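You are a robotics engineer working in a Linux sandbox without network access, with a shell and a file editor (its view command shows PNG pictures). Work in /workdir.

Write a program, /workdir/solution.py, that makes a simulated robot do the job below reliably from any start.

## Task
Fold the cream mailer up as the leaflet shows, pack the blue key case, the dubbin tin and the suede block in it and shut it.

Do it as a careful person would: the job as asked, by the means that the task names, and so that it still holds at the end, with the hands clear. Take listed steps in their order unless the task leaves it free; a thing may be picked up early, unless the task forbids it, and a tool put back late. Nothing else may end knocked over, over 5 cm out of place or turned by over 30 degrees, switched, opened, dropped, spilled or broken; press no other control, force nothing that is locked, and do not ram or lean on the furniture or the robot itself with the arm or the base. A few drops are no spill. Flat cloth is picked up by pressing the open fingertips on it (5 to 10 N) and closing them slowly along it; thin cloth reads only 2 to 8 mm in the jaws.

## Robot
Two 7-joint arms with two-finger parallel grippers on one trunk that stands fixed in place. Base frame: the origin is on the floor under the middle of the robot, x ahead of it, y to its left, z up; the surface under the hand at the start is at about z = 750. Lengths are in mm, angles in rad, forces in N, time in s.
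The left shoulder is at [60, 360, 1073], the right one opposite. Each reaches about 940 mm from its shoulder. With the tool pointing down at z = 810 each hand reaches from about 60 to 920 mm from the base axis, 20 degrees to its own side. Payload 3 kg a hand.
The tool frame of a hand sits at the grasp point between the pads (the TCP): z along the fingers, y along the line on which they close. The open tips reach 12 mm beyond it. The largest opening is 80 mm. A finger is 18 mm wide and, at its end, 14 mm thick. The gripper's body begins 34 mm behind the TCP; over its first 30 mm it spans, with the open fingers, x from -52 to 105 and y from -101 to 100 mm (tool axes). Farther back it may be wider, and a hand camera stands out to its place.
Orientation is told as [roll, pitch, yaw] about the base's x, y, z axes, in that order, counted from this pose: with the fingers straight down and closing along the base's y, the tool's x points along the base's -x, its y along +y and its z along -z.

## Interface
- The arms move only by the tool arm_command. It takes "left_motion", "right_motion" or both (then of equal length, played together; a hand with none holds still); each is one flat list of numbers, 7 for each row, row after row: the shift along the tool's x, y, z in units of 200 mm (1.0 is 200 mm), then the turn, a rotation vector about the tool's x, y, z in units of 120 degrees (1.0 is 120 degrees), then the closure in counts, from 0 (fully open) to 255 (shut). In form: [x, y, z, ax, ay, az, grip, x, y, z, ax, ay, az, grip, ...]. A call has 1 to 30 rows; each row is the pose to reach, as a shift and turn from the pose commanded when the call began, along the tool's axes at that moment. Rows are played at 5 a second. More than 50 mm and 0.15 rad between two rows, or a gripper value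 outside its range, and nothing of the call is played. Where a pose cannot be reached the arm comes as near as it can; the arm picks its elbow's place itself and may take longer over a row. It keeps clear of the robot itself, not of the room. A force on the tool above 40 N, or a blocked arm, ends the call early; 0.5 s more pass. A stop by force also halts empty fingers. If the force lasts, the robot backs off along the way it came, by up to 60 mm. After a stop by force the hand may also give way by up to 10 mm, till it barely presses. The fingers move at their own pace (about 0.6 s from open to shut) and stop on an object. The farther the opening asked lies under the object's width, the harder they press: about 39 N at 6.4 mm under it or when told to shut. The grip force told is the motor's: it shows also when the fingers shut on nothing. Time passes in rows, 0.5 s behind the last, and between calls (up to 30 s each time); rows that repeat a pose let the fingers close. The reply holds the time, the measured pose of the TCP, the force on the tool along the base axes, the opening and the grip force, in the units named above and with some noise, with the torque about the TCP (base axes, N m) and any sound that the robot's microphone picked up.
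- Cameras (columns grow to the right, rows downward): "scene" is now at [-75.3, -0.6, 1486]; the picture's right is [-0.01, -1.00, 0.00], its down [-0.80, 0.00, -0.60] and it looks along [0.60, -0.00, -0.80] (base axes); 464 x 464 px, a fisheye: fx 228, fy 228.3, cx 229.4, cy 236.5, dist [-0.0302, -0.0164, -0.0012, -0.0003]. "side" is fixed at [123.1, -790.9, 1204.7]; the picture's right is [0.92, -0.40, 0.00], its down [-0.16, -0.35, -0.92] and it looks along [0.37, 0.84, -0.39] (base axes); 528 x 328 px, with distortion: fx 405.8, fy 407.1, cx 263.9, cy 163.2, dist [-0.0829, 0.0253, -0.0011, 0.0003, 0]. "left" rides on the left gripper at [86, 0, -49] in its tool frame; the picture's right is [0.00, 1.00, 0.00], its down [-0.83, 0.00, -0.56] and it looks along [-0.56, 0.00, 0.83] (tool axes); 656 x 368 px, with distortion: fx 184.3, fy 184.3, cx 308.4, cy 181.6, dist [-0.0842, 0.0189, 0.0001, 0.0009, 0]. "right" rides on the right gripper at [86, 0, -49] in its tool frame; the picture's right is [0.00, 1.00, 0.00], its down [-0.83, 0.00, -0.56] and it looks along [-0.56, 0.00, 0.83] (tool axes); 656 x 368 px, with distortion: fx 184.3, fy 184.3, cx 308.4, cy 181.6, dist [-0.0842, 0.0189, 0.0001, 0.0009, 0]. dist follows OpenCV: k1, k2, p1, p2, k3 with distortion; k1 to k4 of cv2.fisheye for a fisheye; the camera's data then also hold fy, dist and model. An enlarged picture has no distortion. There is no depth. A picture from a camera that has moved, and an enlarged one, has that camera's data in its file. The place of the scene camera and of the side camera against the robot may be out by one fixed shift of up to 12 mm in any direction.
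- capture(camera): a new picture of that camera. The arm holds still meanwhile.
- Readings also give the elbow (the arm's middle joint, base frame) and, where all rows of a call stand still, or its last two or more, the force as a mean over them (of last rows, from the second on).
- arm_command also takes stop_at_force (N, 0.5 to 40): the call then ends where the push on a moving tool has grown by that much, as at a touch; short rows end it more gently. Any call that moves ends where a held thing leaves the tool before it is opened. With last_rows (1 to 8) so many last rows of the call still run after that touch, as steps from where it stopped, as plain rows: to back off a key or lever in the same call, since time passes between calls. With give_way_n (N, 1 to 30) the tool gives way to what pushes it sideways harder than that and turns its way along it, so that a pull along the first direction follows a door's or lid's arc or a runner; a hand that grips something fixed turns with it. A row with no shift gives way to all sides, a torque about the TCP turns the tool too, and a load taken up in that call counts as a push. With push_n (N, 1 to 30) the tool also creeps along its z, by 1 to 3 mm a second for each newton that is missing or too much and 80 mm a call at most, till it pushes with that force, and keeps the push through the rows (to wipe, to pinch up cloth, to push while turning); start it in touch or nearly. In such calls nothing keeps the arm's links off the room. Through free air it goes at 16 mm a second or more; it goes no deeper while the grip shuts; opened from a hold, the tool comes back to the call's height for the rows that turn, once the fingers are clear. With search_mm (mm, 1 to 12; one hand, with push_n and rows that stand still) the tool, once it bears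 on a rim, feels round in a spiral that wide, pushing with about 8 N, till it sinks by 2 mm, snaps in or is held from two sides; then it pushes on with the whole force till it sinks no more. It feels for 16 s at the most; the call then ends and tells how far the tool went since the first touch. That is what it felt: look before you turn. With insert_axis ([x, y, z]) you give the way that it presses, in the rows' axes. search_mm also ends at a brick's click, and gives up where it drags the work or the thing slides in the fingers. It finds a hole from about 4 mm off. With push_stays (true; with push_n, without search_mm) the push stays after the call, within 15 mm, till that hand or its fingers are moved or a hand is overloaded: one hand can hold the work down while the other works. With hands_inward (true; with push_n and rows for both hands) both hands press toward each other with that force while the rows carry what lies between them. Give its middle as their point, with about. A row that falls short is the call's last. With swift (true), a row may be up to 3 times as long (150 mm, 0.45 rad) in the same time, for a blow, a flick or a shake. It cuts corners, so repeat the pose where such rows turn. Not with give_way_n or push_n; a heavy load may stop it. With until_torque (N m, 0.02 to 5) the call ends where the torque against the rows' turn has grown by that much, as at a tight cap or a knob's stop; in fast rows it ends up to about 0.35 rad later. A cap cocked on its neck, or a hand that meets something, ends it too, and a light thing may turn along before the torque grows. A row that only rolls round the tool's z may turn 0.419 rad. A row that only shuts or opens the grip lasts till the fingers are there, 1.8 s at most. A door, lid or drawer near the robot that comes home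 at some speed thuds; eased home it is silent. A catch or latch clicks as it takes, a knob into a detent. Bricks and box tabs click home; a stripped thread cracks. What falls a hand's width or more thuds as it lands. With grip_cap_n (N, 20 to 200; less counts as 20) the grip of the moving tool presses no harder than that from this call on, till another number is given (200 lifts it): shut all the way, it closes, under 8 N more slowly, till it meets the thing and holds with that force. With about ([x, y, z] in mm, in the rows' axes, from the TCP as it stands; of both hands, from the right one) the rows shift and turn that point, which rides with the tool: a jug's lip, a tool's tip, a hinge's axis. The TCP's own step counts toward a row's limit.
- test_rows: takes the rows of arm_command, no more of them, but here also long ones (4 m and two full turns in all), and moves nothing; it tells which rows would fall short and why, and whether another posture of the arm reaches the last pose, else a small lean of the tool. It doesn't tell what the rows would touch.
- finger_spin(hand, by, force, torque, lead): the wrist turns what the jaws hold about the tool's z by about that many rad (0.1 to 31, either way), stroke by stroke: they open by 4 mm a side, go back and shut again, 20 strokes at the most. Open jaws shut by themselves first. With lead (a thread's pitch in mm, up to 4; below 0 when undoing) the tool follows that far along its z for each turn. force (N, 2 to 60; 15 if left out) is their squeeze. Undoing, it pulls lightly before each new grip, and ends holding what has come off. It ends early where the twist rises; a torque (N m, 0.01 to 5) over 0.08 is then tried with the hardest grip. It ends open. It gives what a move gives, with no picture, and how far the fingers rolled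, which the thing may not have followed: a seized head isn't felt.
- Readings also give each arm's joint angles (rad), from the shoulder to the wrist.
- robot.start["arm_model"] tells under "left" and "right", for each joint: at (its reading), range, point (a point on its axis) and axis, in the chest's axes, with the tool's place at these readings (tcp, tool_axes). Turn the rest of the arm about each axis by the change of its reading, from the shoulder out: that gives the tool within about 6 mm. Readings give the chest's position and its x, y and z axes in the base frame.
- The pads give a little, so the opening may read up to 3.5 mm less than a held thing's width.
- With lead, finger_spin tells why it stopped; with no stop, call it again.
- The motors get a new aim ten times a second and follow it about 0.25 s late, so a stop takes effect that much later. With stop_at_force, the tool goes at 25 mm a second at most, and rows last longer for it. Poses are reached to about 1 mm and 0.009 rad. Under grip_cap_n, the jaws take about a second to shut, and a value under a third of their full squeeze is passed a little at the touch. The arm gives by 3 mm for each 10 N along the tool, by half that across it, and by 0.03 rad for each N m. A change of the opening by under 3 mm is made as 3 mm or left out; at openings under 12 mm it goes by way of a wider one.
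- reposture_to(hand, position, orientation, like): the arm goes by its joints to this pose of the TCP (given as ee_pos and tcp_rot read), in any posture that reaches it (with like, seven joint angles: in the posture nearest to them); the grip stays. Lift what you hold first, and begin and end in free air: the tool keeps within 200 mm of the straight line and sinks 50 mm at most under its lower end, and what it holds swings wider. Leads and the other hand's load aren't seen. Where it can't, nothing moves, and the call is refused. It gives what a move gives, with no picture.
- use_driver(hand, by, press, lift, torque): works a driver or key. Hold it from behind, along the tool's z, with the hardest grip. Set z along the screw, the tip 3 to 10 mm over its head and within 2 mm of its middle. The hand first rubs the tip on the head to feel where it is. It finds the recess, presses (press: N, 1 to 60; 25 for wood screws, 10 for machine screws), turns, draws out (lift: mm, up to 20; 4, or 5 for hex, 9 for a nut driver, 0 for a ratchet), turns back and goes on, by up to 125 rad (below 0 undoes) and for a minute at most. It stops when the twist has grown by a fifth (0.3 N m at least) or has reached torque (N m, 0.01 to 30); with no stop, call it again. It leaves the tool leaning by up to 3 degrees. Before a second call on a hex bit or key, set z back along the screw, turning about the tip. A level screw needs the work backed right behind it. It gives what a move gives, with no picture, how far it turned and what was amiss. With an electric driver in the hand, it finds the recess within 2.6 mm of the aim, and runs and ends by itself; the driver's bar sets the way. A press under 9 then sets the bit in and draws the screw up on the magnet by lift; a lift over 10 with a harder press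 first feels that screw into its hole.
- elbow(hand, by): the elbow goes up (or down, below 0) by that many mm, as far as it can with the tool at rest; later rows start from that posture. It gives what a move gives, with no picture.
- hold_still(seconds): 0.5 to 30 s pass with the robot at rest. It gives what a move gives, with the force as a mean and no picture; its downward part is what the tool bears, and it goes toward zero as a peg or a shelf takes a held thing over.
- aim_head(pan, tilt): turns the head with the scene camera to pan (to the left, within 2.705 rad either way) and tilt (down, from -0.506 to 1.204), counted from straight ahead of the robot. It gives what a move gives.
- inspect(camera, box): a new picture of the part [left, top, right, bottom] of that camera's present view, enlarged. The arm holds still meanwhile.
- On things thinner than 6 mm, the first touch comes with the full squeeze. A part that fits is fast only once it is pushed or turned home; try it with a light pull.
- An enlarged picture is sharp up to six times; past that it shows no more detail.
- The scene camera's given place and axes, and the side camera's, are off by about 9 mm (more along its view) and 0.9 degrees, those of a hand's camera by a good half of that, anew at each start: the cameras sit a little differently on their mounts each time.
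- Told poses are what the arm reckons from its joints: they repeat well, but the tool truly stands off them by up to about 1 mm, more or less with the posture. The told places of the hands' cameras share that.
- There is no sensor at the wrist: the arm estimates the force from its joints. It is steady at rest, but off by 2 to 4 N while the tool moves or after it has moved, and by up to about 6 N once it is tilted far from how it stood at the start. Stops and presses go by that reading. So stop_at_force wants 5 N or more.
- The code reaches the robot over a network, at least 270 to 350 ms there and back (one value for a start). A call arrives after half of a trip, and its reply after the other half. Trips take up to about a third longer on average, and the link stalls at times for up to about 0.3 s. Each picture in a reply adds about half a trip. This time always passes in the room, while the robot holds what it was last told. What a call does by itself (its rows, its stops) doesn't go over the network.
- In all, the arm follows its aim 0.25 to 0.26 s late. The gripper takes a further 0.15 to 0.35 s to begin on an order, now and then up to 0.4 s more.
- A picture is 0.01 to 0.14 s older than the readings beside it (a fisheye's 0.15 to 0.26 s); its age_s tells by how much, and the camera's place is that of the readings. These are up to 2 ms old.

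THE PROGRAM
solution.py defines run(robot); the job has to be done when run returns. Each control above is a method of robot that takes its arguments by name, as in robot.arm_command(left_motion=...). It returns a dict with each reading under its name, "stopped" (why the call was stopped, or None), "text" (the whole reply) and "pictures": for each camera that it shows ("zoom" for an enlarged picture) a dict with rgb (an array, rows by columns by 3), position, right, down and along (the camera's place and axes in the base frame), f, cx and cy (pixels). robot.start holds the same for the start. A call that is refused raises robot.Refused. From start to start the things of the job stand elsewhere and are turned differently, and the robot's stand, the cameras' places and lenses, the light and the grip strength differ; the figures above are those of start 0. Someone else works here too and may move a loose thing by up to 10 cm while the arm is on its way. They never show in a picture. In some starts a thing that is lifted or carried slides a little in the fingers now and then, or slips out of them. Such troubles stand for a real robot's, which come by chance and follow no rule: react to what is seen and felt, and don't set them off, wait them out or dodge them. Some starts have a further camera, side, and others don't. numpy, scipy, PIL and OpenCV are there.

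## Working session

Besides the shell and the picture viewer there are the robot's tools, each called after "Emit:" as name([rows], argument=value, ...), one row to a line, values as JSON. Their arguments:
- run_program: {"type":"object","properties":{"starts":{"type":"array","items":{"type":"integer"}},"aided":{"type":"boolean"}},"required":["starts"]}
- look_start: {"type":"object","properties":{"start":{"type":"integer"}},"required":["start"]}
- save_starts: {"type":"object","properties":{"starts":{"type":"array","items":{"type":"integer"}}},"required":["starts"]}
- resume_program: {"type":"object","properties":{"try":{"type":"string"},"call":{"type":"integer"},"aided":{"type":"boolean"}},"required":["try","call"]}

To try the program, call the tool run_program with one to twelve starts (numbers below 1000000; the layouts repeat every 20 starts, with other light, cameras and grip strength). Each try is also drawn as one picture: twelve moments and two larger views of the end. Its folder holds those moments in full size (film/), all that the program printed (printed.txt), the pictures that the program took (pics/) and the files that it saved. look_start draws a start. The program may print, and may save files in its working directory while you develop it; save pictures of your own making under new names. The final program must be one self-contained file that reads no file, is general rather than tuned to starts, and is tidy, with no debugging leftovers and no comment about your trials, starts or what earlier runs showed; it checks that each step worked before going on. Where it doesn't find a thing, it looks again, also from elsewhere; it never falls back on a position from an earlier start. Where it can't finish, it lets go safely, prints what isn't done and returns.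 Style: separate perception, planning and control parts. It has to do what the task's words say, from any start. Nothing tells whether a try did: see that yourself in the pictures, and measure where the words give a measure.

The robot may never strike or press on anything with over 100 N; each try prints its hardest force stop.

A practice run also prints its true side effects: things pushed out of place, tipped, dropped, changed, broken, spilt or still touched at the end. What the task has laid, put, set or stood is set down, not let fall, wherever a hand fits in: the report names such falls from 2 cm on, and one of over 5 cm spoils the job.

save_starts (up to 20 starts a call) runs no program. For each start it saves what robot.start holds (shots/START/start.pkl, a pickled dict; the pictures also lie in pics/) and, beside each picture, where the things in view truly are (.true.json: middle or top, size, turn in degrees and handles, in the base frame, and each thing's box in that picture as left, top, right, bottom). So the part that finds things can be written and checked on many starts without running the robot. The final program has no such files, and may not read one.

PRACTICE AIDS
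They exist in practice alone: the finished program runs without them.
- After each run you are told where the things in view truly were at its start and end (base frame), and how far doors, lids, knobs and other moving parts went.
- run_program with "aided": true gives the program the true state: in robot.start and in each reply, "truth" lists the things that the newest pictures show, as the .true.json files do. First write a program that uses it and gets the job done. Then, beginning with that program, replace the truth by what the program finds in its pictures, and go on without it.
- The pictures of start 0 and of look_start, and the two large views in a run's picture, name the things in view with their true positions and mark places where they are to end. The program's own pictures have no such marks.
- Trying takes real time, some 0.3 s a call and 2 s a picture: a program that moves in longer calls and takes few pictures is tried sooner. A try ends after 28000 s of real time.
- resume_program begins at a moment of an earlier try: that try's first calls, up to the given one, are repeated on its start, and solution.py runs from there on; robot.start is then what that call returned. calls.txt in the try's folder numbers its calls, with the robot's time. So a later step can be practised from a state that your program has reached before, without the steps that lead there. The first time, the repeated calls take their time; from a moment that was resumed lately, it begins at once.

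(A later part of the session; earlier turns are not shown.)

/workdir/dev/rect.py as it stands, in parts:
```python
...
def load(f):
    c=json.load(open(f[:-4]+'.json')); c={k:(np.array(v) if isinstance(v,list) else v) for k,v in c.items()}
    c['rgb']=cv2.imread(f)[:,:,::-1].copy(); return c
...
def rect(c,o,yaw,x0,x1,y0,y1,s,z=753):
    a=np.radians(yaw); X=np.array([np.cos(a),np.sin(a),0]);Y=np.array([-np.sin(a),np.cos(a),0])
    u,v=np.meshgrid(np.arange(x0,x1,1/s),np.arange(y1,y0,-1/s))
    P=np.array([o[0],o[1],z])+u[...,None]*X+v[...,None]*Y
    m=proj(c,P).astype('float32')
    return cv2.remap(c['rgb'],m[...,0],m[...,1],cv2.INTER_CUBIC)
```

```bash
cd /workdir; ls; ls dev runs; cat dev/lib.py; cat dev/ops2.py; cat dev/e7.py; cat dev/e8.py
```

```text
dev
mk.sh
pics
runs
sheet.py
shots
solution.py
start0
dev:
e1.py
e2.py
e3.py
e4.py
e5.py
e6.py
e7.py
e8.py
ik.py
lib.py
ops.py
ops2.py
rect.py
top.py

runs:
002_start0
003_start0
004_start0
005_start17
006_start17
007_start17
008_start17
009_start17
010_start17
011_start8
012_start8
013_start4
014_start4
015_start4
016_start4
017_start4
018_start4
019_start4
020_start17
021_start17
022_start17
import numpy as np, cv2, time
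from scipy.spatial.transform import Rotation as Rot
np.set_printoptions(precision=1, suppress=True, linewidth=200)
D=np.radians
R0=np.diag([-1.,1,-1])
TIP=12.0
def rx(a): return Rot.from_rotvec([D(a),0,0]).as_matrix()
def ry(a): return Rot.from_rotvec([0,D(a),0]).as_matrix()
def rz(a): return Rot.from_rotvec([0,0,D(a)]).as_matrix()
def ori(az,lean=0,side=0): return rz(az)@ry(-lean)@rx(side)@np.diag([1.,-1,-1])
def rpy2R(e): return Rot.from_euler('xyz',e).as_matrix()@R0
def R2rpy(R): return Rot.from_matrix(R@R0).as_euler('xyz')
def counts(w): return float(np.clip(255*(1-w/80),0,255))
def cproj(c,P):
    d=np.asarray(P,float)-c['position']; x=d@c['right']; y=d@c['down']; z=d@c['along']
    fy=c.get('fy',c['f'])
    if c.get('model')=='fisheye':
        r=np.hypot(x,y); th=np.arctan2(r,z); k=c['dist']; t=th*(1+k[0]*th**2+k[1]*th**4+k[2]*th**6+k[3]*th**8)
        return np.stack([c['cx']+c['f']*t*x/r,c['cy']+fy*t*y/r],-1)
    x=x/z;y=y/z
    if 'dist' in c:
        k1,k2,p1,p2,k3=c['dist']; r2=x*x+y*y; s=1+k1*r2+k2*r2**2+k3*r2**3
        x,y=x*s+2*p1*x*y+p2*(r2+2*x*x),y*s+p1*(r2+2*y*y)+2*p2*x*y
    return np.stack([c['cx']+c['f']*x,c['cy']+fy*y],-1)
PARTS={'':(0,0),'back wall':(0,87),'front wall':(0,-86.7),'lid':(0,172.2),'tuck flap':(0,254),
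 'left inner wall':(-191.1,0),'right inner wall':(191.1,0),'left outer wall':(-124.1,0),'right outer wall':(124.1,0),
 'left wall top':(-157.6,0),'right wall top':(157.6,0),'left lid wing':(-104.6,173),'right lid wing':(104.6,173),
 'left back ear':(-115,85.5),'right back ear':(115,85.5),'left front ear':(-115,-85.5),'right front ear':(115,-85.5)}
SHORT={'back wall':'B','front wall':'F','lid':'L','tuck flap':'T','left inner wall':'lI','right inner wall':'rI','left outer wall':'lO','right outer wall':'rO','left wall top':'lT','right wall top':'rT','left lid wing':'lW','right lid wing':'rW','left back ear':'lb','right back ear':'rb','left front ear':'lf','right front ear':'rf'}
class Bot:
    def __init__(s,robot):
        s.r=robot; s.last=robot.start; s.cmd={}; s.g={}; s.cams=dict(robot.start.get('pictures',{}))
        for h in ('left','right'): s.sync(h); s.g[h]=s.last[h+'_grip_width']
        s.o=np.array([0,0,750.]); s.M=np.eye(3); s.th={}
        s.note(s.last)
    def note(s,r):
        s.last=r
        s.fresh={t['name'].replace('cream mailer','').strip():t for t in r.get('truth',[])}
        s.th.update(s.fresh)
        return r
    def sync(s,h): s.cmd[h]=(np.array(s.last[h+'_ee_pos'],float),rpy2R(s.last[h+'_tcp_rot']))
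    def frame_flat(s):
        A=np.array([PARTS[n] for n in s.fresh if n in PARTS]);B=np.array([s.fresh[n]['centre'][:2] for n in s.fresh if n in PARTS])
        a=A-A.mean(0);b=B-B.mean(0); y=np.degrees(np.arctan2((a[:,0]*b[:,1]-a[:,1]*b[:,0]).sum(),(a*b).sum()))
        s.M=rz(y); s.o=np.r_[B.mean(0)-s.M[:2,:2]@A.mean(0),750]; s.yaw=y
        print('frame',s.o,round(y,2))
    def frame(s):
        PV={'back wall':(0,56.5),'front wall':(0,-56.5),'left outer wall':(-93.2,0),'right outer wall':(93.2,0)}
        m=s.fresh['']; A=[(0,0)]+[PV[n] for n in PV if n in s.fresh]; B=[m['centre'][:2]]+[s.fresh[n]['pivot'][:2] for n in PV if n in s.fresh]
        A=np.array(A,float);B=np.array(B,float);a=A-A.mean(0);b=B-B.mean(0)
        y=m['yaw']
        if len(A)>3:
            y2=np.degrees(np.arctan2((a[:,0]*b[:,1]-a[:,1]*b[:,0]).sum(),(a*b).sum())); y+=np.clip((y2-y+180)%360-180,-.5,.5)*.6
        s.M=rz(y); s.o=np.r_[B.mean(0)-s.M[:2,:2]@A.mean(0),750]; s.yaw=y
        print('frame',s.o,round(y,2))
    def P(s,p,R,off=(0,0,TIP)):
        "pose whose tool point off stands at p (mailer frame)"
        Rw=s.M@R; return (s.o+s.M@np.array(p,float)-Rw@np.array(off,float),Rw)
    def tip(s,h):
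        R=rpy2R(s.last[h+'_tcp_rot']); return s.M.T@(np.array(s.last[h+'_ee_pos'])+R[:,2]*TIP-s.o)
    def go(s,h,pose,like=None):
        kw={} if like is None else dict(like=like)
        s.note(s.r.reposture_to(hand=h,position=[float(v) for v in pose[0]],orientation=[float(v) for v in R2rpy(pose[1])],**kw)); s.sync(h)
    def path(s,h,wps,v,w):
        rows=[];p0,Ra=s.cmd[h];g=s.g[h]
        for wp in wps:
            if isinstance(wp,(int,float)): g=wp; rows.append((p0,Ra,g)); continue
            p1,Rb=wp[:2]
            if len(wp)>2: g=wp[2]
            rv=Rot.from_matrix(Ra.T@Rb).as_rotvec()
            n=max(1,int(np.ceil(max(np.linalg.norm(p1-p0)/(v/5),np.linalg.norm(rv)/(w/5))-1e-6)))
            for i in range(1,n+1): rows.append((p0+(p1-p0)*i/n,Ra@Rot.from_rotvec(rv*i/n).as_matrix(),g))
            p0,Ra=p1,Rb
        return rows
    def move(s,left=None,right=None,v=200,w=0.7,**kw):
        rows={h:s.path(h,x,v,w) for h,x in (('left',left),('right',right)) if x}
        n=max(map(len,rows.values()))
        for h in rows: rows[h]+=[rows[h][-1]]*(n-len(rows[h]))
        for i in range(0,n,30):
            a={}
            for h in rows:
                p0,Ra=s.cmd[h]; a[h+'_motion']=[float(x) for p,R,g in rows[h][i:i+30] for x in (*(Ra.T@(p-p0)/200),*(Rot.from_matrix(Ra.T@R).as_rotvec()/D(120)),counts(g))]
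            r=s.note(s.r.arm_command(**a,**kw))
            for h in rows:
                p,R,g=rows[h][i:i+30][-1]; s.cmd[h]=(p,R); s.g[h]=g
                e=np.linalg.norm(p-r[h+'_ee_pos'])
                if r['stopped'] or 'push_n' in kw or h+' hand out of reach' in r['text']:
                    if not (kw.get('stop_at_force') or 'push_n' in kw): print('  !!',h,'err %.1f'%e,(r['stopped'] or '')[:60],[l[40:200] for l in r['text'].split('\n') if 'reach' in l or 'leant' in l])
                    s.sync(h)
            if r['stopped']: return r
            if 'out of reach' in r['text']: raise SystemExit('reach')
        return r
    def F(s,h): return s.M.T@np.array(s.last[h+'_contact_force'])
    def show(s,tag='',hands='lr'):
        f=s.fresh; m=f.get('')
        v=lambda a:'['+' '.join('%.1f'%x for x in a)+']'; vi=lambda a:'('+' '.join('%.0f'%x for x in a)+')'
        ms='' if not m else '%s y%d t%s'%(vi(s.M.T@(np.array(m['centre'])-s.o)),m['yaw'],m['tilt'])
        ex=[l for l in s.last['text'].split('\n') if 'sound' in l or 'hear' in l or 'click' in l or 'leant' in l]
        print('%.0f %s:'%(s.last.get('time_s',0),tag),ms,' '.join('%s=%d'%(SHORT[n],f[n]['now']) for n in SHORT if n in f and abs(f[n]['now'])>0.6),'|',*[h[0].upper()+v(s.tip(h))+vi(s.F(h)) for h in ('left','right') if h[0] in hands],*ex)
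    def snap(s,cam='side',at=(0,0,30),r=200,tag=''):
        if cam not in s.cams or cam in s.cmd: s.cams[cam]=s.r.capture(camera=cam)['pictures'][cam]
        c=s.cams[cam]; P=s.o+s.M@np.array(at,float); u,v=cproj(c,P); H,W=c['rgb'].shape[:2]
        k=c['f']*r/np.linalg.norm(P-c['position']); kv=k*H/W
        last=s.last; u=np.clip(u,5,W-5); v=np.clip(v,5,H-5)
        s.note(s.r.inspect(camera=cam,box=[int(max(0,u-k)),int(max(0,v-kv)),int(min(W,u+k)),int(min(H,v+kv))]))
        if 'left_ee_pos' not in s.last: s.last=last
        s.show(tag)
def both(**k): return k
def at(b,h,p,R,w=None,off=(0,0,12)):
    q=b.P(p,R,off); return q if w is None else q+(w,)
def up(b,h,dz=90):
    p,R=b.cmd[h]; return (p+[0,0,dz],R)
def joints(b):
    print('   q',*[np.degrees(b.last[h+'_joint angles']).round().astype(int) for h in ('left','right')])
def press(b,h,p,az,lean=-8,w=70,depth=6,z0=70):
    R=ori(az,lean); off=(8*np.sign(-lean),0,12)
    b.move(**{h:[b.P((*p,z0),R)+(w,),b.P((*p,9),R,off)]})
    b.move(**{h:[b.P((*p,z),R,off) for z in (6,4.5,3,1.5,3-depth/2-1,3-depth)]}); b.show('press',h[0])
def carry(b,h,xy,yaw,v=25):
    "take the blank along to a new place"
    p,R=b.cmd[h]; pl=b.M.T@(p-b.o); Rl=b.M.T@R; d=(yaw-b.yaw+180)%360-180
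    n=int((abs(D(d))*(np.hypot(*pl[:2])+40)+np.linalg.norm(np.array(xy)-b.o[:2]))/(v/5))+1; w=[]
    for k in np.r_[.25,.75,np.arange(1.5,n,1),n]/n:
        M=rz(b.yaw+d*k); o=b.o+k*np.r_[np.array(xy)-b.o[:2],0]; w.append((o+M@pl,M@Rl))
    b.move(**{h:w}); b.o,b.M,b.yaw=o,M,yaw; b.show('carried',h[0])
def ang(b,n): return b.th[n]['now']
def pry(b,h,H,az,L,camaz,t0,tilt,z0=60,depth=6,more=2,gap=6,a=15):
    "one finger holds the parent panel, the other one's pad lifts the flap by its edge"
    sg=1 if (camaz-az)%360==270 else -1
    u=np.array([np.cos(D(az)),np.sin(D(az)),0]); H=np.array([*H,0.])
    R=lambda t: ori(camaz,0,t*sg)
    e=L*np.cos(D(t0)); w0=min(80,e+a+3)
    fl=lambda r,z,t: b.P(H+u*(e+r)+[0,0,z],R(t),(0,-sg*w0/2,12))
    b.move(**{h:[fl(gap,z0,-3.5)+(w0,),fl(gap,7,-3.5)]},grip_cap_n=200)
    b.move(**{h:[fl(gap,z,-3.5) for z in (4.5,3,1.8,.6)]+[fl(r,.6,-3.5) for r in (4,2,0,-1.5)]+[fl(-1.5,z,t) for z,t in((.3,-2.5),(0,-1.5),(-depth/3,-.7),(-2*depth/3,0),(-depth,0))]})
    f=b.F(h)[2]
    if f<21: p,R1=b.cmd[h]; b.move(**{h:[(p-[0,0,(23-f)/2.3],R1)]*2})
    b.show('down',h[0])
    b.move(**{h:[w0-5]},grip_cap_n=20); w=b.last[h+'_grip_width']; b.show('shut %.1f %.1f %.1f'%(w0,w,b.last[h+'_finger_force']),h[0])
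    off=np.array([0,sg*(w/2+11),9]); p,R1=b.cmd[h]; piv=b.M.T@(p+R1@off-b.o)
    at=lambda t: b.P(piv-[0,0,more*min(t/20,1)],R(t),off)+(w-(4 if t<10 else 7 if t<22 else 10 if t<30 else 13),)
    b.move(**{h:[at(t) for t in (2,5,8,12,16,20,24,28,32,36) if t<=tilt]}); w=b.last[h+'_grip_width']; b.show('tilt %d w %.1f %.1f'%(tilt,w,b.last[h+'_finger_force']),h[0])
    p,R1=b.cmd[h]
    b.move(**{h:[(p+[0,0,2],R1,w+3),(p+[0,0,8],R1),(p+[0,0,14],R1),fl(gap+2,45,0)+(w0,)]},grip_cap_n=200); b.show('off',h[0])
def e3(a): return np.array([0,np.cos(D(a)),np.sin(D(a))])
def chain(B,L,T,s):
    "point s along the outer face of back wall, lid and tuck flap"
    p=np.array([0,56.5,1.5]); a=0
    for l,t in ((60.8,B),(110,L),(1e9,T)):
        a+=t; d=min(l,s); p=p+d*e3(a); s-=d
        if s<=0: return p+1.5*e3(a-90)
def back(b,h,t0,x=-40):
    w=44
    edge=chain(0,0,t0,224.8)[1]
    rear=lambda p,w,t=0,hh=0: b.P(p,ori(0,0,t),(0,-w/2,12-hh))+(w,)
    b.move(**{h:[rear((x,edge+7,60),w+14,-2),rear((x,edge+7,6),w+14,-2)]})
    b.move(**{h:[rear((x,edge+7,z),w+14,-2) for z in (3,1.2)]+[rear((x,edge-3,1.2),w+14,-2)]}); b.show('under',h[0])
    b.move(**{h:[rear((x,edge-9,3),w+14,0)]+[rear(chain(B,min(10,B+4),t0+6,209)+[x,0,0],w if B>4 else w+14,0,17.5) for B in (0,3,6,10,15,22,30,38,45,52,60,68,75)]}); b.show('B75',h[0])
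    b.move(**{h:[rear(chain(B,10,t0+5,s)+[x,0,0],w,t) for B,t,s in ((85,-5,196),(95,-15,196),(105,-28,198),(112,-37,200),(118,-42,200))]}); b.show('B118',h[0])
    front=lambda p,t: b.P(p,ori(0,0,t),(0,12,12))+(0,)
    b.move(**{h:[rear(chain(118,10,t0+5,200)+[x,0,0],w,-42) for w in (33,22,11,0,0,0)]}); b.show('closed',h[0])
    b.move(**{h:[front(chain(B,L,0,s)+[xx,0,0],t) for B,L,s,t,xx in ((118,8,165,-42,x),(120,6,125,-42,-30),(124,3,85,-38,0),(130,0,54,-28,20))]},v=120); b.show('B130',h[0])
    for B in (138,144,150,155):
        b.move(**{h:[front(chain(B,0,0,53)+[20,0,0],-20)]*2},v=12); b.show('B%d'%B,h[0])
        if b.F(h)[2]>24: break
    b.move(**{h:[front(chain(B,0,0,s)+[20,0,0],t) for B,s,t in ((135,53,-25),(115,55,-40),(95,60,-52))]+[front((20,130,110),-40),front((150,150,200),0)]},v=120); b.show('rel',h[0])
def fpt(t,r): return np.array([0,-56.5,1.5])+r*e3(180-t)+1.5*e3(270-t)
def front(b,h,t0,x=35):
    P=lambda p,lean,hh=0: b.P(p+np.array([x,0,0]),ori(-90,lean),(-9,0,12-hh))+(0,)
    E=fpt(t0,60.3)
    b.move(**{h:[P(E+[0,-12,80],-10,15),P(E+[0,-8,0],-15,15)]})
    for ts in ((t0,t0+5,t0+12,t0+20,t0+30),(65,75)):
        b.move(**{h:[P(fpt(t,60.3),-15,np.interp(t,[t0,70],[15,11])) for t in ts]},v=80); b.show('F%d'%ts[-1],h[0])
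    b.move(**{h:[P(fpt(t,50),np.interp(t,[90,130],[-15,0])) for t in (85,95,105,115,123,130)]},v=80); b.show('F130',h[0])
    for t in (138,144,150,155):
        b.move(**{h:[P(fpt(t,52),0)]*2},v=12); b.show('F%d'%t,h[0])
        if b.F(h)[2]>24: break
    b.move(**{h:[P(fpt(t,52),0) for t in (130,110,90)]+[P(fpt(70,52)+[0,-8,0],0),P(fpt(70,52)+[0,-8,60],0)]},v=100); b.show('rel',h[0])
def run(robot):
    b=Bot(robot); b.snap('scene',r=330); b.frame_flat(); b.snap('scene',at=(0,20,0),r=100); b.frame()
    b.move(right=[b.P((200,0,220),ori(-45))],left=[b.P((-200,0,200),ori(-135))])
    press(b,'left',(-190,0),-180,-10,depth=3); carry(b,'left',(405,45),-90); b.move(left=[up(b,'left',10),up(b,'left',100)]); b.frame()
    for t in (24,32):
        pry(b,'right',(35,-56.5),-90,60.3,0,ang(b,'front wall'),t); b.frame()
    b.move(right=[b.P((100,100,120),ori(0))])
    press(b,'left',(-190,0),-180,-10,depth=3); carry(b,'left',(350,45),-90); b.move(left=[up(b,'left',10),up(b,'left',100)]); b.frame()
    b.snap('scene',at=(0,110,0),r=100)
    for t in (24,32):
        pry(b,'right',(-20,227),90,54,0,ang(b,'tuck flap'),t); b.frame()
    press(b,'left',(-210,0),-180,-20,depth=5)
    back(b,'right',ang(b,'tuck flap'))
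def run(robot):
    b=Bot(robot); b.snap('scene',r=330); b.frame(); p,R=b.cmd['left']; b.cmd['left']=(p-[0,0,5],R)
    back(b,'right',20)
    b.snap('scene',at=(0,0,0),r=100); b.frame()
    b.move(left=[up(b,'left',10),up(b,'left',40)])
    for (xy,yaw,v,dep,lean) in (((400,45),-90,10,3,0),((450,45),-90,25,3,0),((480,20),-90,10,5,0),((480,20),-105,20,4,0),((480,20),-90,40,4,0)):
        press(b,'left',(-190,0),-180,lean,depth=dep,z0=30); carry(b,'left',xy,yaw,v); b.move(left=[up(b,'left',10),up(b,'left',30)]); b.frame()
    press(b,'left',(-205,0),-180,-10,depth=5)
    b.move(right=[b.P((180,-50,200),ori(-45)),b.P((60,-120,160),ori(-90))+(0,)])
    front(b,'right',26)
    b.snap('side',at=(0,0,60),r=230)
```

View /workdir/start0/pics/000_scene.png

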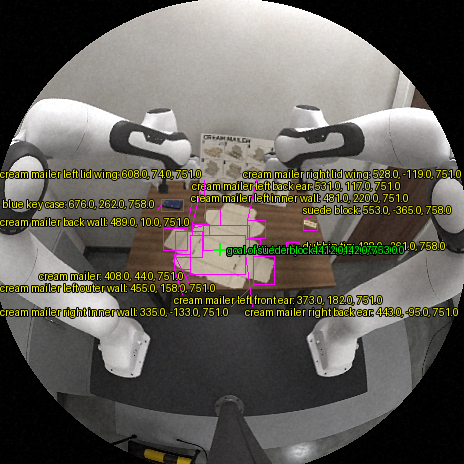

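```bash
cd /workdir; ls pics runs/022_start17 runs/022_start17/pics runs/002_start0/pics; cat runs/022_start17/calls.txt | tail -50; cat dev/ik.py
```

```text
pics:
a.png
all_scene.png
b.png
leaf.png
sheet.png

runs/002_start0/pics:
000_left.json
000_left.png
000_right.json
000_right.png
000_scene.json
000_scene.png
000_side.json
000_side.png
001_zoom.json
001_zoom.png
002_zoom.json
002_zoom.png
006_right.json
006_right.png
007_zoom.json
007_zoom.png
008_side.json
008_side.png

runs/022_start17:
calls.txt
film
film.png
pics
printed.txt
solution.py

runs/022_start17/pics:
055_scene.json
055_scene.png
056_zoom.json
056_zoom.png
071_zoom.json
071_zoom.png
112_side.json
112_side.png
113_zoom.json
113_zoom.png
39 97.1 s arm_command
40 97.4 s capture
41 97.9 s inspect
42 99.7 s arm_command
43 101.2 s arm_command
44 104.8 s arm_command
45 107.2 s arm_command
46 109.3 s arm_command
47 112.2 s arm_command
48 113.8 s arm_command
49 115.5 s arm_command
50 117.1 s arm_command
51 118.5 s arm_command
52 122.6 s arm_command
53 122.9 s inspect
54 124.4 s arm_command
55 126.0 s arm_command
56 128.1 s arm_command
57 130.2 s arm_command
58 131.4 s arm_command
59 132.7 s arm_command
60 134.7 s arm_command
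61 136.6 s arm_command
62 137.8 s arm_command
63 139.1 s arm_command
64 141.1 s arm_command
65 143.1 s arm_command
66 144.3 s arm_command
67 145.6 s arm_command
68 147.6 s arm_command
69 149.3 s arm_command
70 150.6 s arm_command
71 151.9 s arm_command
72 153.9 s arm_command
73 155.6 s arm_command
74 156.8 s arm_command
75 158.5 s arm_command
76 160.5 s arm_command
77 163.8 s arm_command
78 166.1 s arm_command
79 167.9 s arm_command
80 169.2 s arm_command
81 171.2 s arm_command
82 173.1 s arm_command
83 174.7 s arm_command
84 176.4 s arm_command
85 177.8 s arm_command
86 180.5 s arm_command
87 180.8 s capture
88 181.3 s inspect
import pickle,numpy as np
from scipy.optimize import least_squares
exec(open('/workdir/dev/lib.py').read().split('PARTS=')[0])
AM=pickle.load(open('/workdir/shots/17/start.pkl','rb'))['arm_model']
def fk(h,q):
    m=AM[h]; R=np.eye(3); t=np.zeros(3); pts=[]
    for i in range(7):
        p=np.array(m['point'][i]); pts.append(R@p+t+[0,0,1073])
        a=np.array(m['axis'][i]); Ri=Rot.from_rotvec(a/np.linalg.norm(a)*(q[i]-m['at'][i])).as_matrix()
        t=t+R@(p-Ri@p); R=R@Ri
    return R@m['tcp']+t+[0,0,1073],R@np.array(m['tool_axes']).T,pts
def ik(h,p,R,q0,wm=.02):
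    rg=np.array(AM[h]['range']); home=D([15,10,10,140,0,45,0])
    def f(q):
        a,b,_=fk(h,q); return np.r_[(a-p)/20,Rot.from_matrix(b.T@R).as_rotvec()*10,(q-q0)*wm,(q-home)*np.array([1,1,1,0,.3,0,0])*wm*.5]
    r=least_squares(f,np.clip(q0,rg[:,0]+.03,rg[:,1]-.03),bounds=(rg[:,0]+.02,rg[:,1]-.02),max_nfev=60)
    return r.x,np.linalg.norm(r.fun[:6])
def W(p,R,c=(480,0)):
    M=rz(-90); Rw=M@R; return np.array([*c,750.])+M@np.array(p,float)-Rw[:,2]*12,Rw
def follow(h,poses,q=None,n=6):
    q=D([15,10,10,140,0,45,18.]) if q is None else q; p0,R0_,_=fk(h,q)
    for p,R in poses:
        rv=Rot.from_matrix(R0_.T@R).as_rotvec(); worst=0
        for k in np.arange(1,n+1)/n:
            q,e=ik(h,p0+(p-p0)*k,R0_@Rot.from_rotvec(rv*k).as_matrix(),q); worst=max(worst,e)
        p0,R0_=p,R; pts=fk(h,q)[2]
        print('  ',np.degrees(q).round().astype(int),'err %.2f'%worst,'elbow',pts[3].round(),'wrist',pts[5].round())
    return q
```

View /workdir/pics/leaf.png

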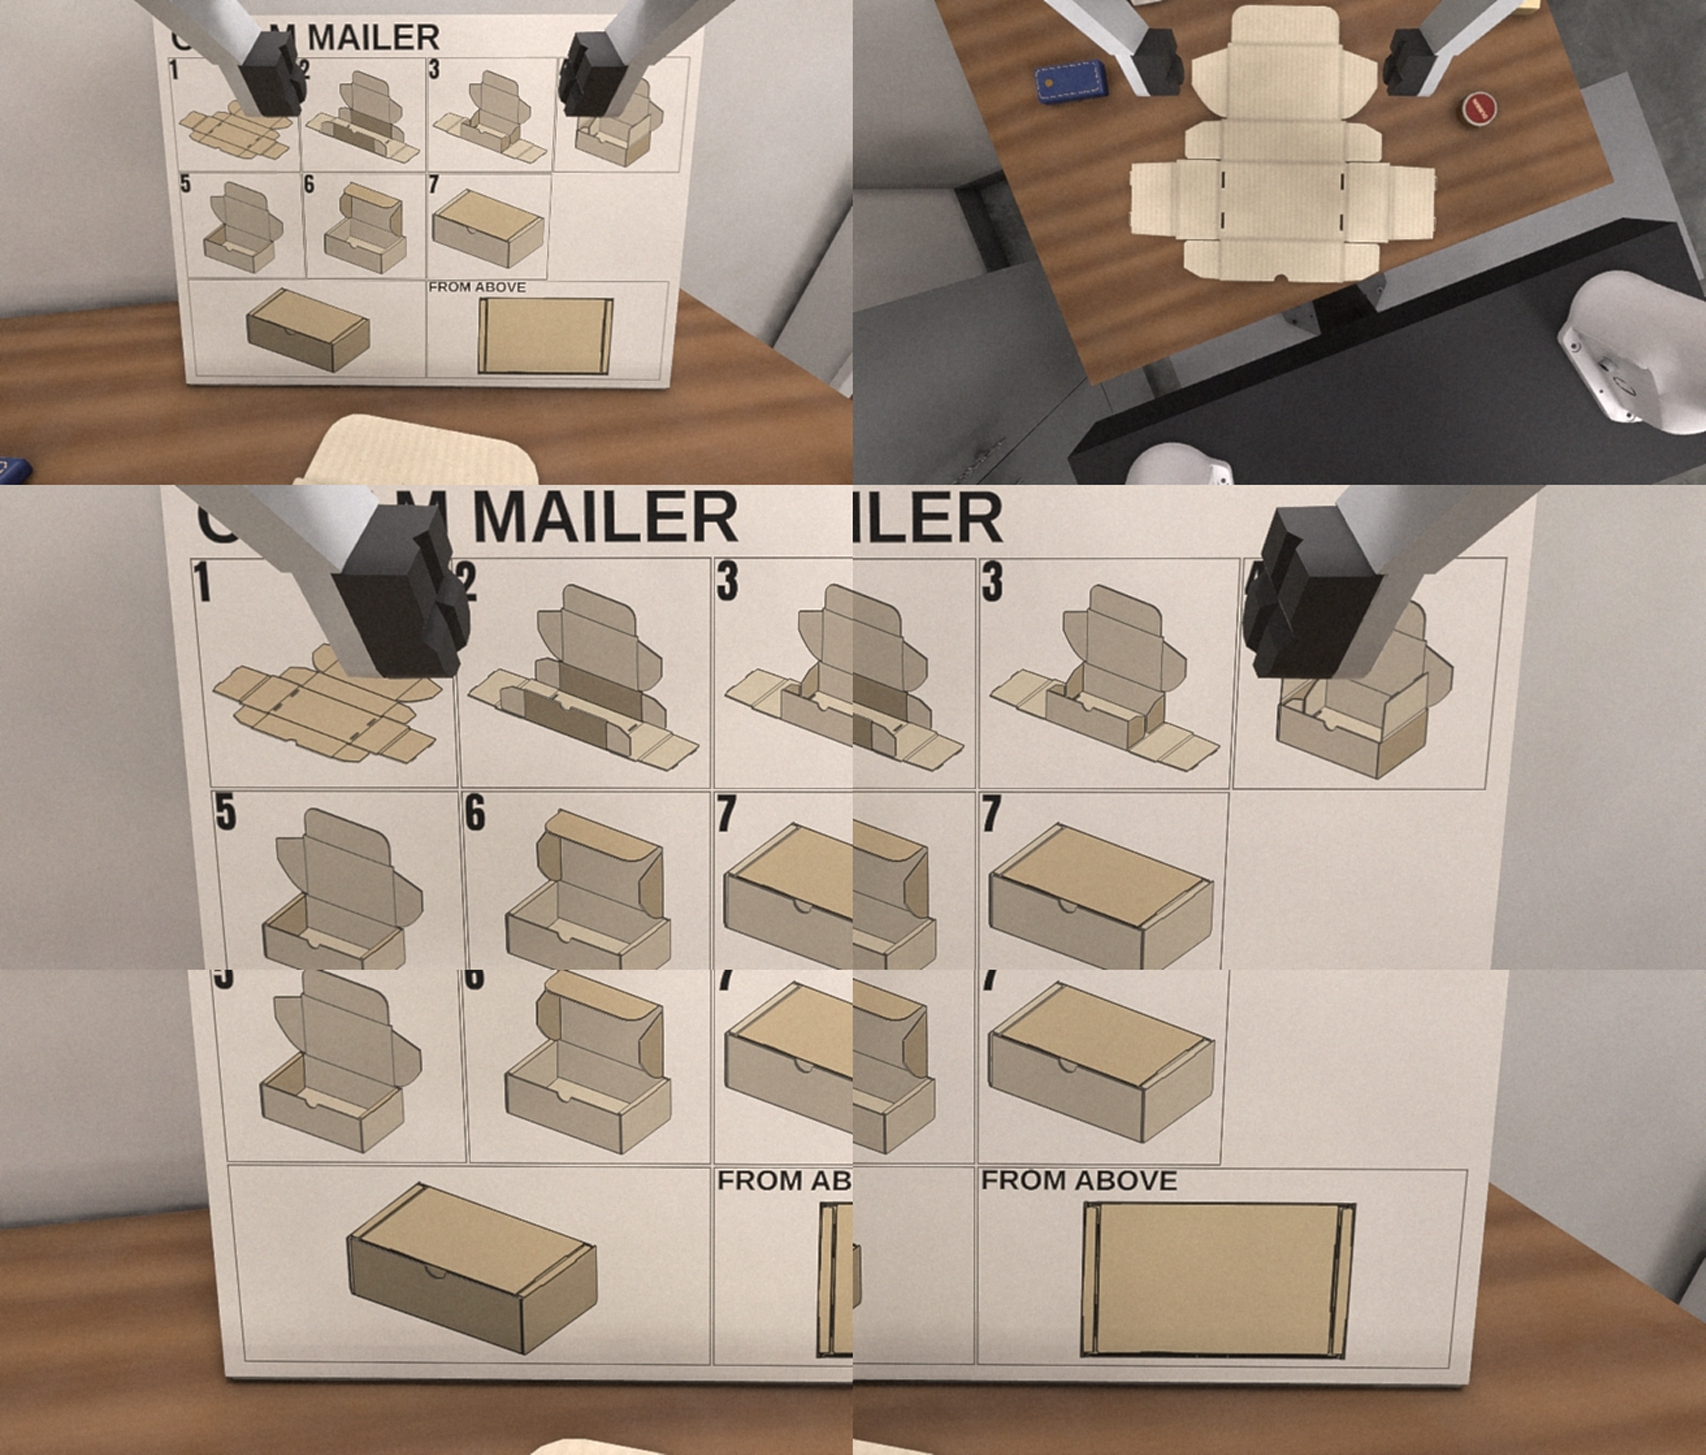

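View /workdir/runs/022_start17/film.png

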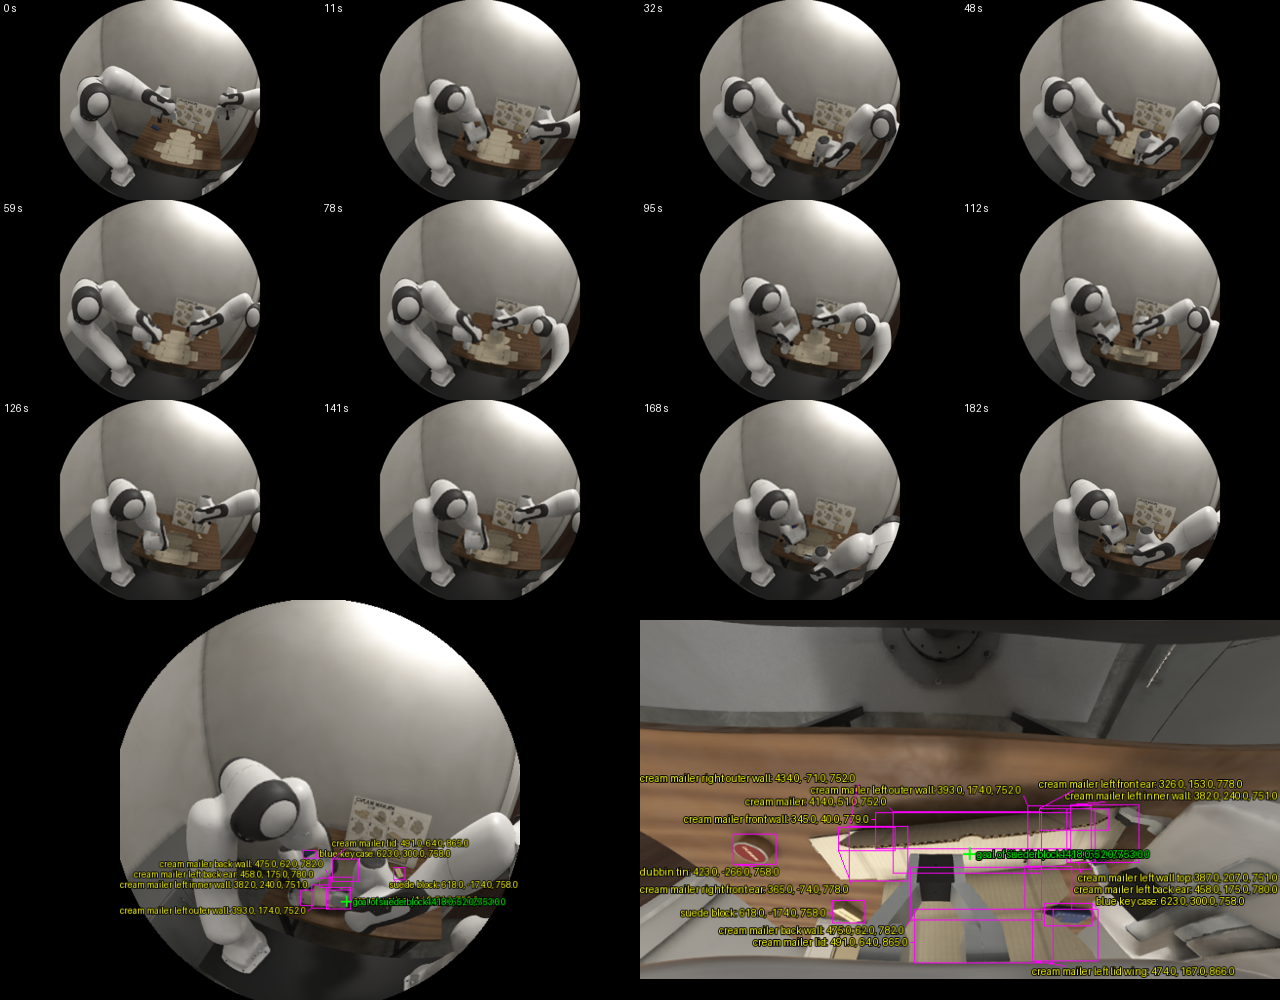

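```bash
cd /workdir; cat dev/rect.py; ls runs/002_start0/pics; cat sheet.py; python -c "
import json
t=json.load(open('shots/17/pics/000_scene.true.json'))
for x in t['things']: print(x)
" | cut -c1-420
```

```text
import cv2,json,numpy as np,glob
def load(f):
    c=json.load(open(f[:-4]+'.json')); c={k:(np.array(v) if isinstance(v,list) else v) for k,v in c.items()}
    c['rgb']=cv2.imread(f)[:,:,::-1].copy(); return c
def proj(c,P):
    d=P-c['position']; x=d@c['right']; y=d@c['down']; z=d@c['along']
    fy=c.get('fy',c['f'])
    if c.get('model')=='fisheye':
        r=np.hypot(x,y); th=np.arctan2(r,z); k=c['dist']; t=th*(1+k[0]*th**2+k[1]*th**4+k[2]*th**6+k[3]*th**8)
        return np.stack([c['cx']+c['f']*t*x/r,c['cy']+fy*t*y/r],-1)
    x=x/z;y=y/z
    if 'dist' in c:
        k1,k2,p1,p2,k3=c['dist']; r2=x*x+y*y; s=1+k1*r2+k2*r2**2+k3*r2**3
        x,y=x*s+2*p1*x*y+p2*(r2+2*x*x),y*s+p1*(r2+2*y*y)+2*p2*x*y
    return np.stack([c['cx']+c['f']*x,c['cy']+fy*y],-1)
def rect(c,o,yaw,x0,x1,y0,y1,s,z=753):
    a=np.radians(yaw); X=np.array([np.cos(a),np.sin(a),0]);Y=np.array([-np.sin(a),np.cos(a),0])
    u,v=np.meshgrid(np.arange(x0,x1,1/s),np.arange(y1,y0,-1/s))
    P=np.array([o[0],o[1],z])+u[...,None]*X+v[...,None]*Y
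    m=proj(c,P).astype('float32')
    return cv2.remap(c['rgb'],m[...,0],m[...,1],cv2.INTER_CUBIC)
000_left.json
000_left.png
000_right.json
000_right.png
000_scene.json
000_scene.png
000_side.json
000_side.png
001_zoom.json
001_zoom.png
002_zoom.json
002_zoom.png
006_right.json
006_right.png
007_zoom.json
007_zoom.png
008_side.json
008_side.png
import cv2,glob,sys,numpy as np,os
# usage: sheet.py [run dir or -] [cols] [scale] [from] [to] [step]
a=sys.argv[1:]+[None]*6
d=a[0] if a[0] and a[0]!='-' else sorted(glob.glob('runs/*/'))[-1]
if not os.path.isdir(d): d=sorted(glob.glob('runs/'+d+'*/'))[-1]
cols=int(a[1] or 3); sc=float(a[2] or 1)
fs=[f for f in sorted(glob.glob(d+'/pics/*.png'),key=lambda f:int(os.path.basename(f).split('_')[0])) if not os.path.basename(f).startswith('000')]
fs=fs[int(a[3] or 0):int(a[4]) if a[4] else None:int(a[5] or 1)]
W=int(528*sc);H=int(328*sc);ims=[]
for f in fs:
    i=cv2.imread(f); k=min(W/i.shape[1],H/i.shape[0]); i=cv2.resize(i,None,fx=k,fy=k,interpolation=cv2.INTER_AREA)[:H,:W]
    i=cv2.copyMakeBorder(i,0,H-i.shape[0],0,W-i.shape[1],0); cv2.putText(i,os.path.basename(f)[:-4],(3,14),0,0.5,(0,255,0),1); ims.append(i)
while len(ims)%cols: ims.append(ims[0]*0)
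cv2.imwrite('pics/sheet.png',np.vstack([np.hstack(ims[i:i+cols]) for i in range(0,len(ims),cols)]))
print(d,len(fs))
{'name': 'cream mailer', 'centre': [403.0, 3.0, 751.0], 'size': [186.0, 113.0, 3.0], 'yaw': -91.0, 'tilt': 0, 'foot_top_z': [750.0, 753.0], 'box': [249, 332, 303, 372]}
{'name': 'blue key case', 'centre': [623.0, 300.0, 758.0], 'size': [95.0, 50.0, 17.0], 'yaw': -105.0, 'tilt': 0, 'foot_top_z': [750.0, 767.0], 'box': [212, 288, 233, 304]}
{'name': 'cream mailer inside', 'top': [407.0, 3.0, 753.0], 'size': [142.0, 86.0], 'yaw': -91.0}
{'name': 'dubbin tin', 'centre': [423.0, -266.0, 758.0], 'size': [48.0, 48.0, 17.0], 'yaw': 6.0, 'tilt': 0, 'foot_top_z': [750.0, 767.0], 'box': [334, 348, 350, 364]}
{'name': 'suede block', 'centre': [618.0, -174.0, 758.0], 'size': [62.0, 30.0, 17.0], 'yaw': -155.0, 'tilt': 0, 'foot_top_z': [750.0, 767.0], 'box': [317, 310, 330, 325]}
{'name': 'cream mailer left back ear', 'centre': [490.0, 117.0, 751.0], 'handles': [[486.0, 136.0, 751.0]], 'moves': 'turns', 'axis': [1.0, -0.01, 0.0], 'pivot': [492.0, 92.0, 751.0], 'now': 0.0, 'shut_open': [90.0, 0.0], 'box': [245, 323, 261, 335]}
{'name': 'cream mailer left inner wall', 'centre': [405.0, 194.0, 751.0], 'handles': [[405.0, 216.0, 751.0]], 'moves': 'turns', 'axis': [1.0, -0.01, 0.0], 'pivot': [404.0, 164.0, 751.0], 'now': 0.0, 'shut_open': [90.0, 0.0], 'box': [216, 328, 240, 353]}
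{'name': 'cream mailer left wall top', 'centre': [404.0, 161.0, 751.0], 'moves': 'turns', 'axis': [1.0, -0.01, 0.0], 'pivot': [404.0, 157.0, 751.0], 'now': 0.0, 'shut_open': [90.0, 0.0]}
{'name': 'cream mailer left outer wall', 'centre': [404.0, 127.0, 751.0], 'moves': 'turns', 'axis': [1.0, -0.01, 0.0], 'pivot': [404.0, 96.0, 751.0], 'now': -0.0, 'shut_open': [90.0, 0.0], 'box': [233, 331, 257, 358]}
{'name': 'cream mailer left lid wing', 'centre': [577.0, 105.0, 751.0], 'handles': [[589.0, 127.0, 751.0]], 'moves': 'turns', 'axis': [1.0, -0.01, 0.0], 'pivot': [574.0, 83.0, 751.0], 'now': 0.0, 'shut_open': [90.0, 0.0], 'box': [254, 307, 268, 324]}
{'name': 'cream mailer back wall', 'centre': [490.0, 2.0, 751.0], 'moves': 'turns', 'axis': [-0.01, -1.0, 0.0], 'pivot': [459.0, 2.0, 751.0], 'now': -0.0, 'shut_open': [90.0, 0.0], 'box': [257, 321, 304, 347]}
{'name': 'cream mailer left front ear', 'centre': [318.0, 118.0, 751.0], 'handles': [[322.0, 138.0, 751.0]], 'moves': 'turns', 'axis': [1.0, -0.01, 0.0], 'pivot': [316.0, 93.0, 751.0], 'now': -0.0, 'shut_open': [90.0, 0.0], 'box': [232, 355, 249, 371]}
{'name': 'cream mailer lid', 'centre': [575.0, 1.0, 751.0], 'moves': 'turns', 'axis': [-0.01, -1.0, 0.0], 'pivot': [520.0, 2.0, 751.0], 'now': -0.0, 'shut_open': [90.0, 0.0], 'box': [263, 304, 304, 335]}
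{'name': 'cream mailer tuck flap', 'centre': [657.0, 0.0, 751.0], 'handles': [[676.0, 0.0, 751.0]], 'moves': 'turns', 'axis': [-0.01, -1.0, 0.0], 'pivot': [630.0, 0.0, 751.0], 'now': -0.0, 'shut_open': [90.0, 0.0], 'box': [269, 297, 305, 315]}
{'name': 'leaflet', 'centre': [775.0, -69.0, 895.0], 'size': [420.0, 136.0, 290.0], 'yaw': -100.0, 'tilt': 0, 'foot_top_z': [750.0, 1040.0], 'box': [258, 227, 360, 319]}
{'name': 'cream mailer front wall', 'centre': [316.0, 4.0, 751.0], 'moves': 'turns', 'axis': [0.01, 1.0, 0.0], 'pivot': [346.0, 3.0, 751.0], 'now': 0.0, 'shut_open': [90.0, 0.0], 'box': [244, 354, 298, 386]}
```

```bash
cd /workdir; cat > /tmp/w.py <<'E'
exec(open('dev/rect.py').read())
import json
t=json.load(open('shots/0/pics/000_scene.true.json'))['things'][0]; print(t)
c=load('runs/002_start0/pics/007_zoom.png'); print(c['rgb'].shape,c['f'],c['position'])
s=2.5
im=rect(c,t['centre'],t['yaw'],-240,240,-130,300,s)[:,:,::-1].copy()
for x in range(-240,241,20): cv2.line(im,(int((x+240)*s),0),(int((x+240)*s),8),(255,255,0)); cv2.putText(im,str(x),(int((x+240)*s)-10,20),0,.35,(255,255,0))
for y in range(-120,301,20): cv2.putText(im,str(y),(0,int((300-y)*s)+3),0,.35,(255,255,0))
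cv2.imwrite('pics/a.png',im)
E
python /tmp/w.py
```

```text
{'name': 'cream mailer', 'centre': [408.0, 44.0, 751.0], 'size': [186.0, 113.0, 3.0], 'yaw': -112.0, 'tilt': 0, 'foot_top_z': [750.0, 753.0], 'box': [190, 235, 245, 274]}
(373, 656, 3) 241.8 [561.9 -29.6 900.3]
```

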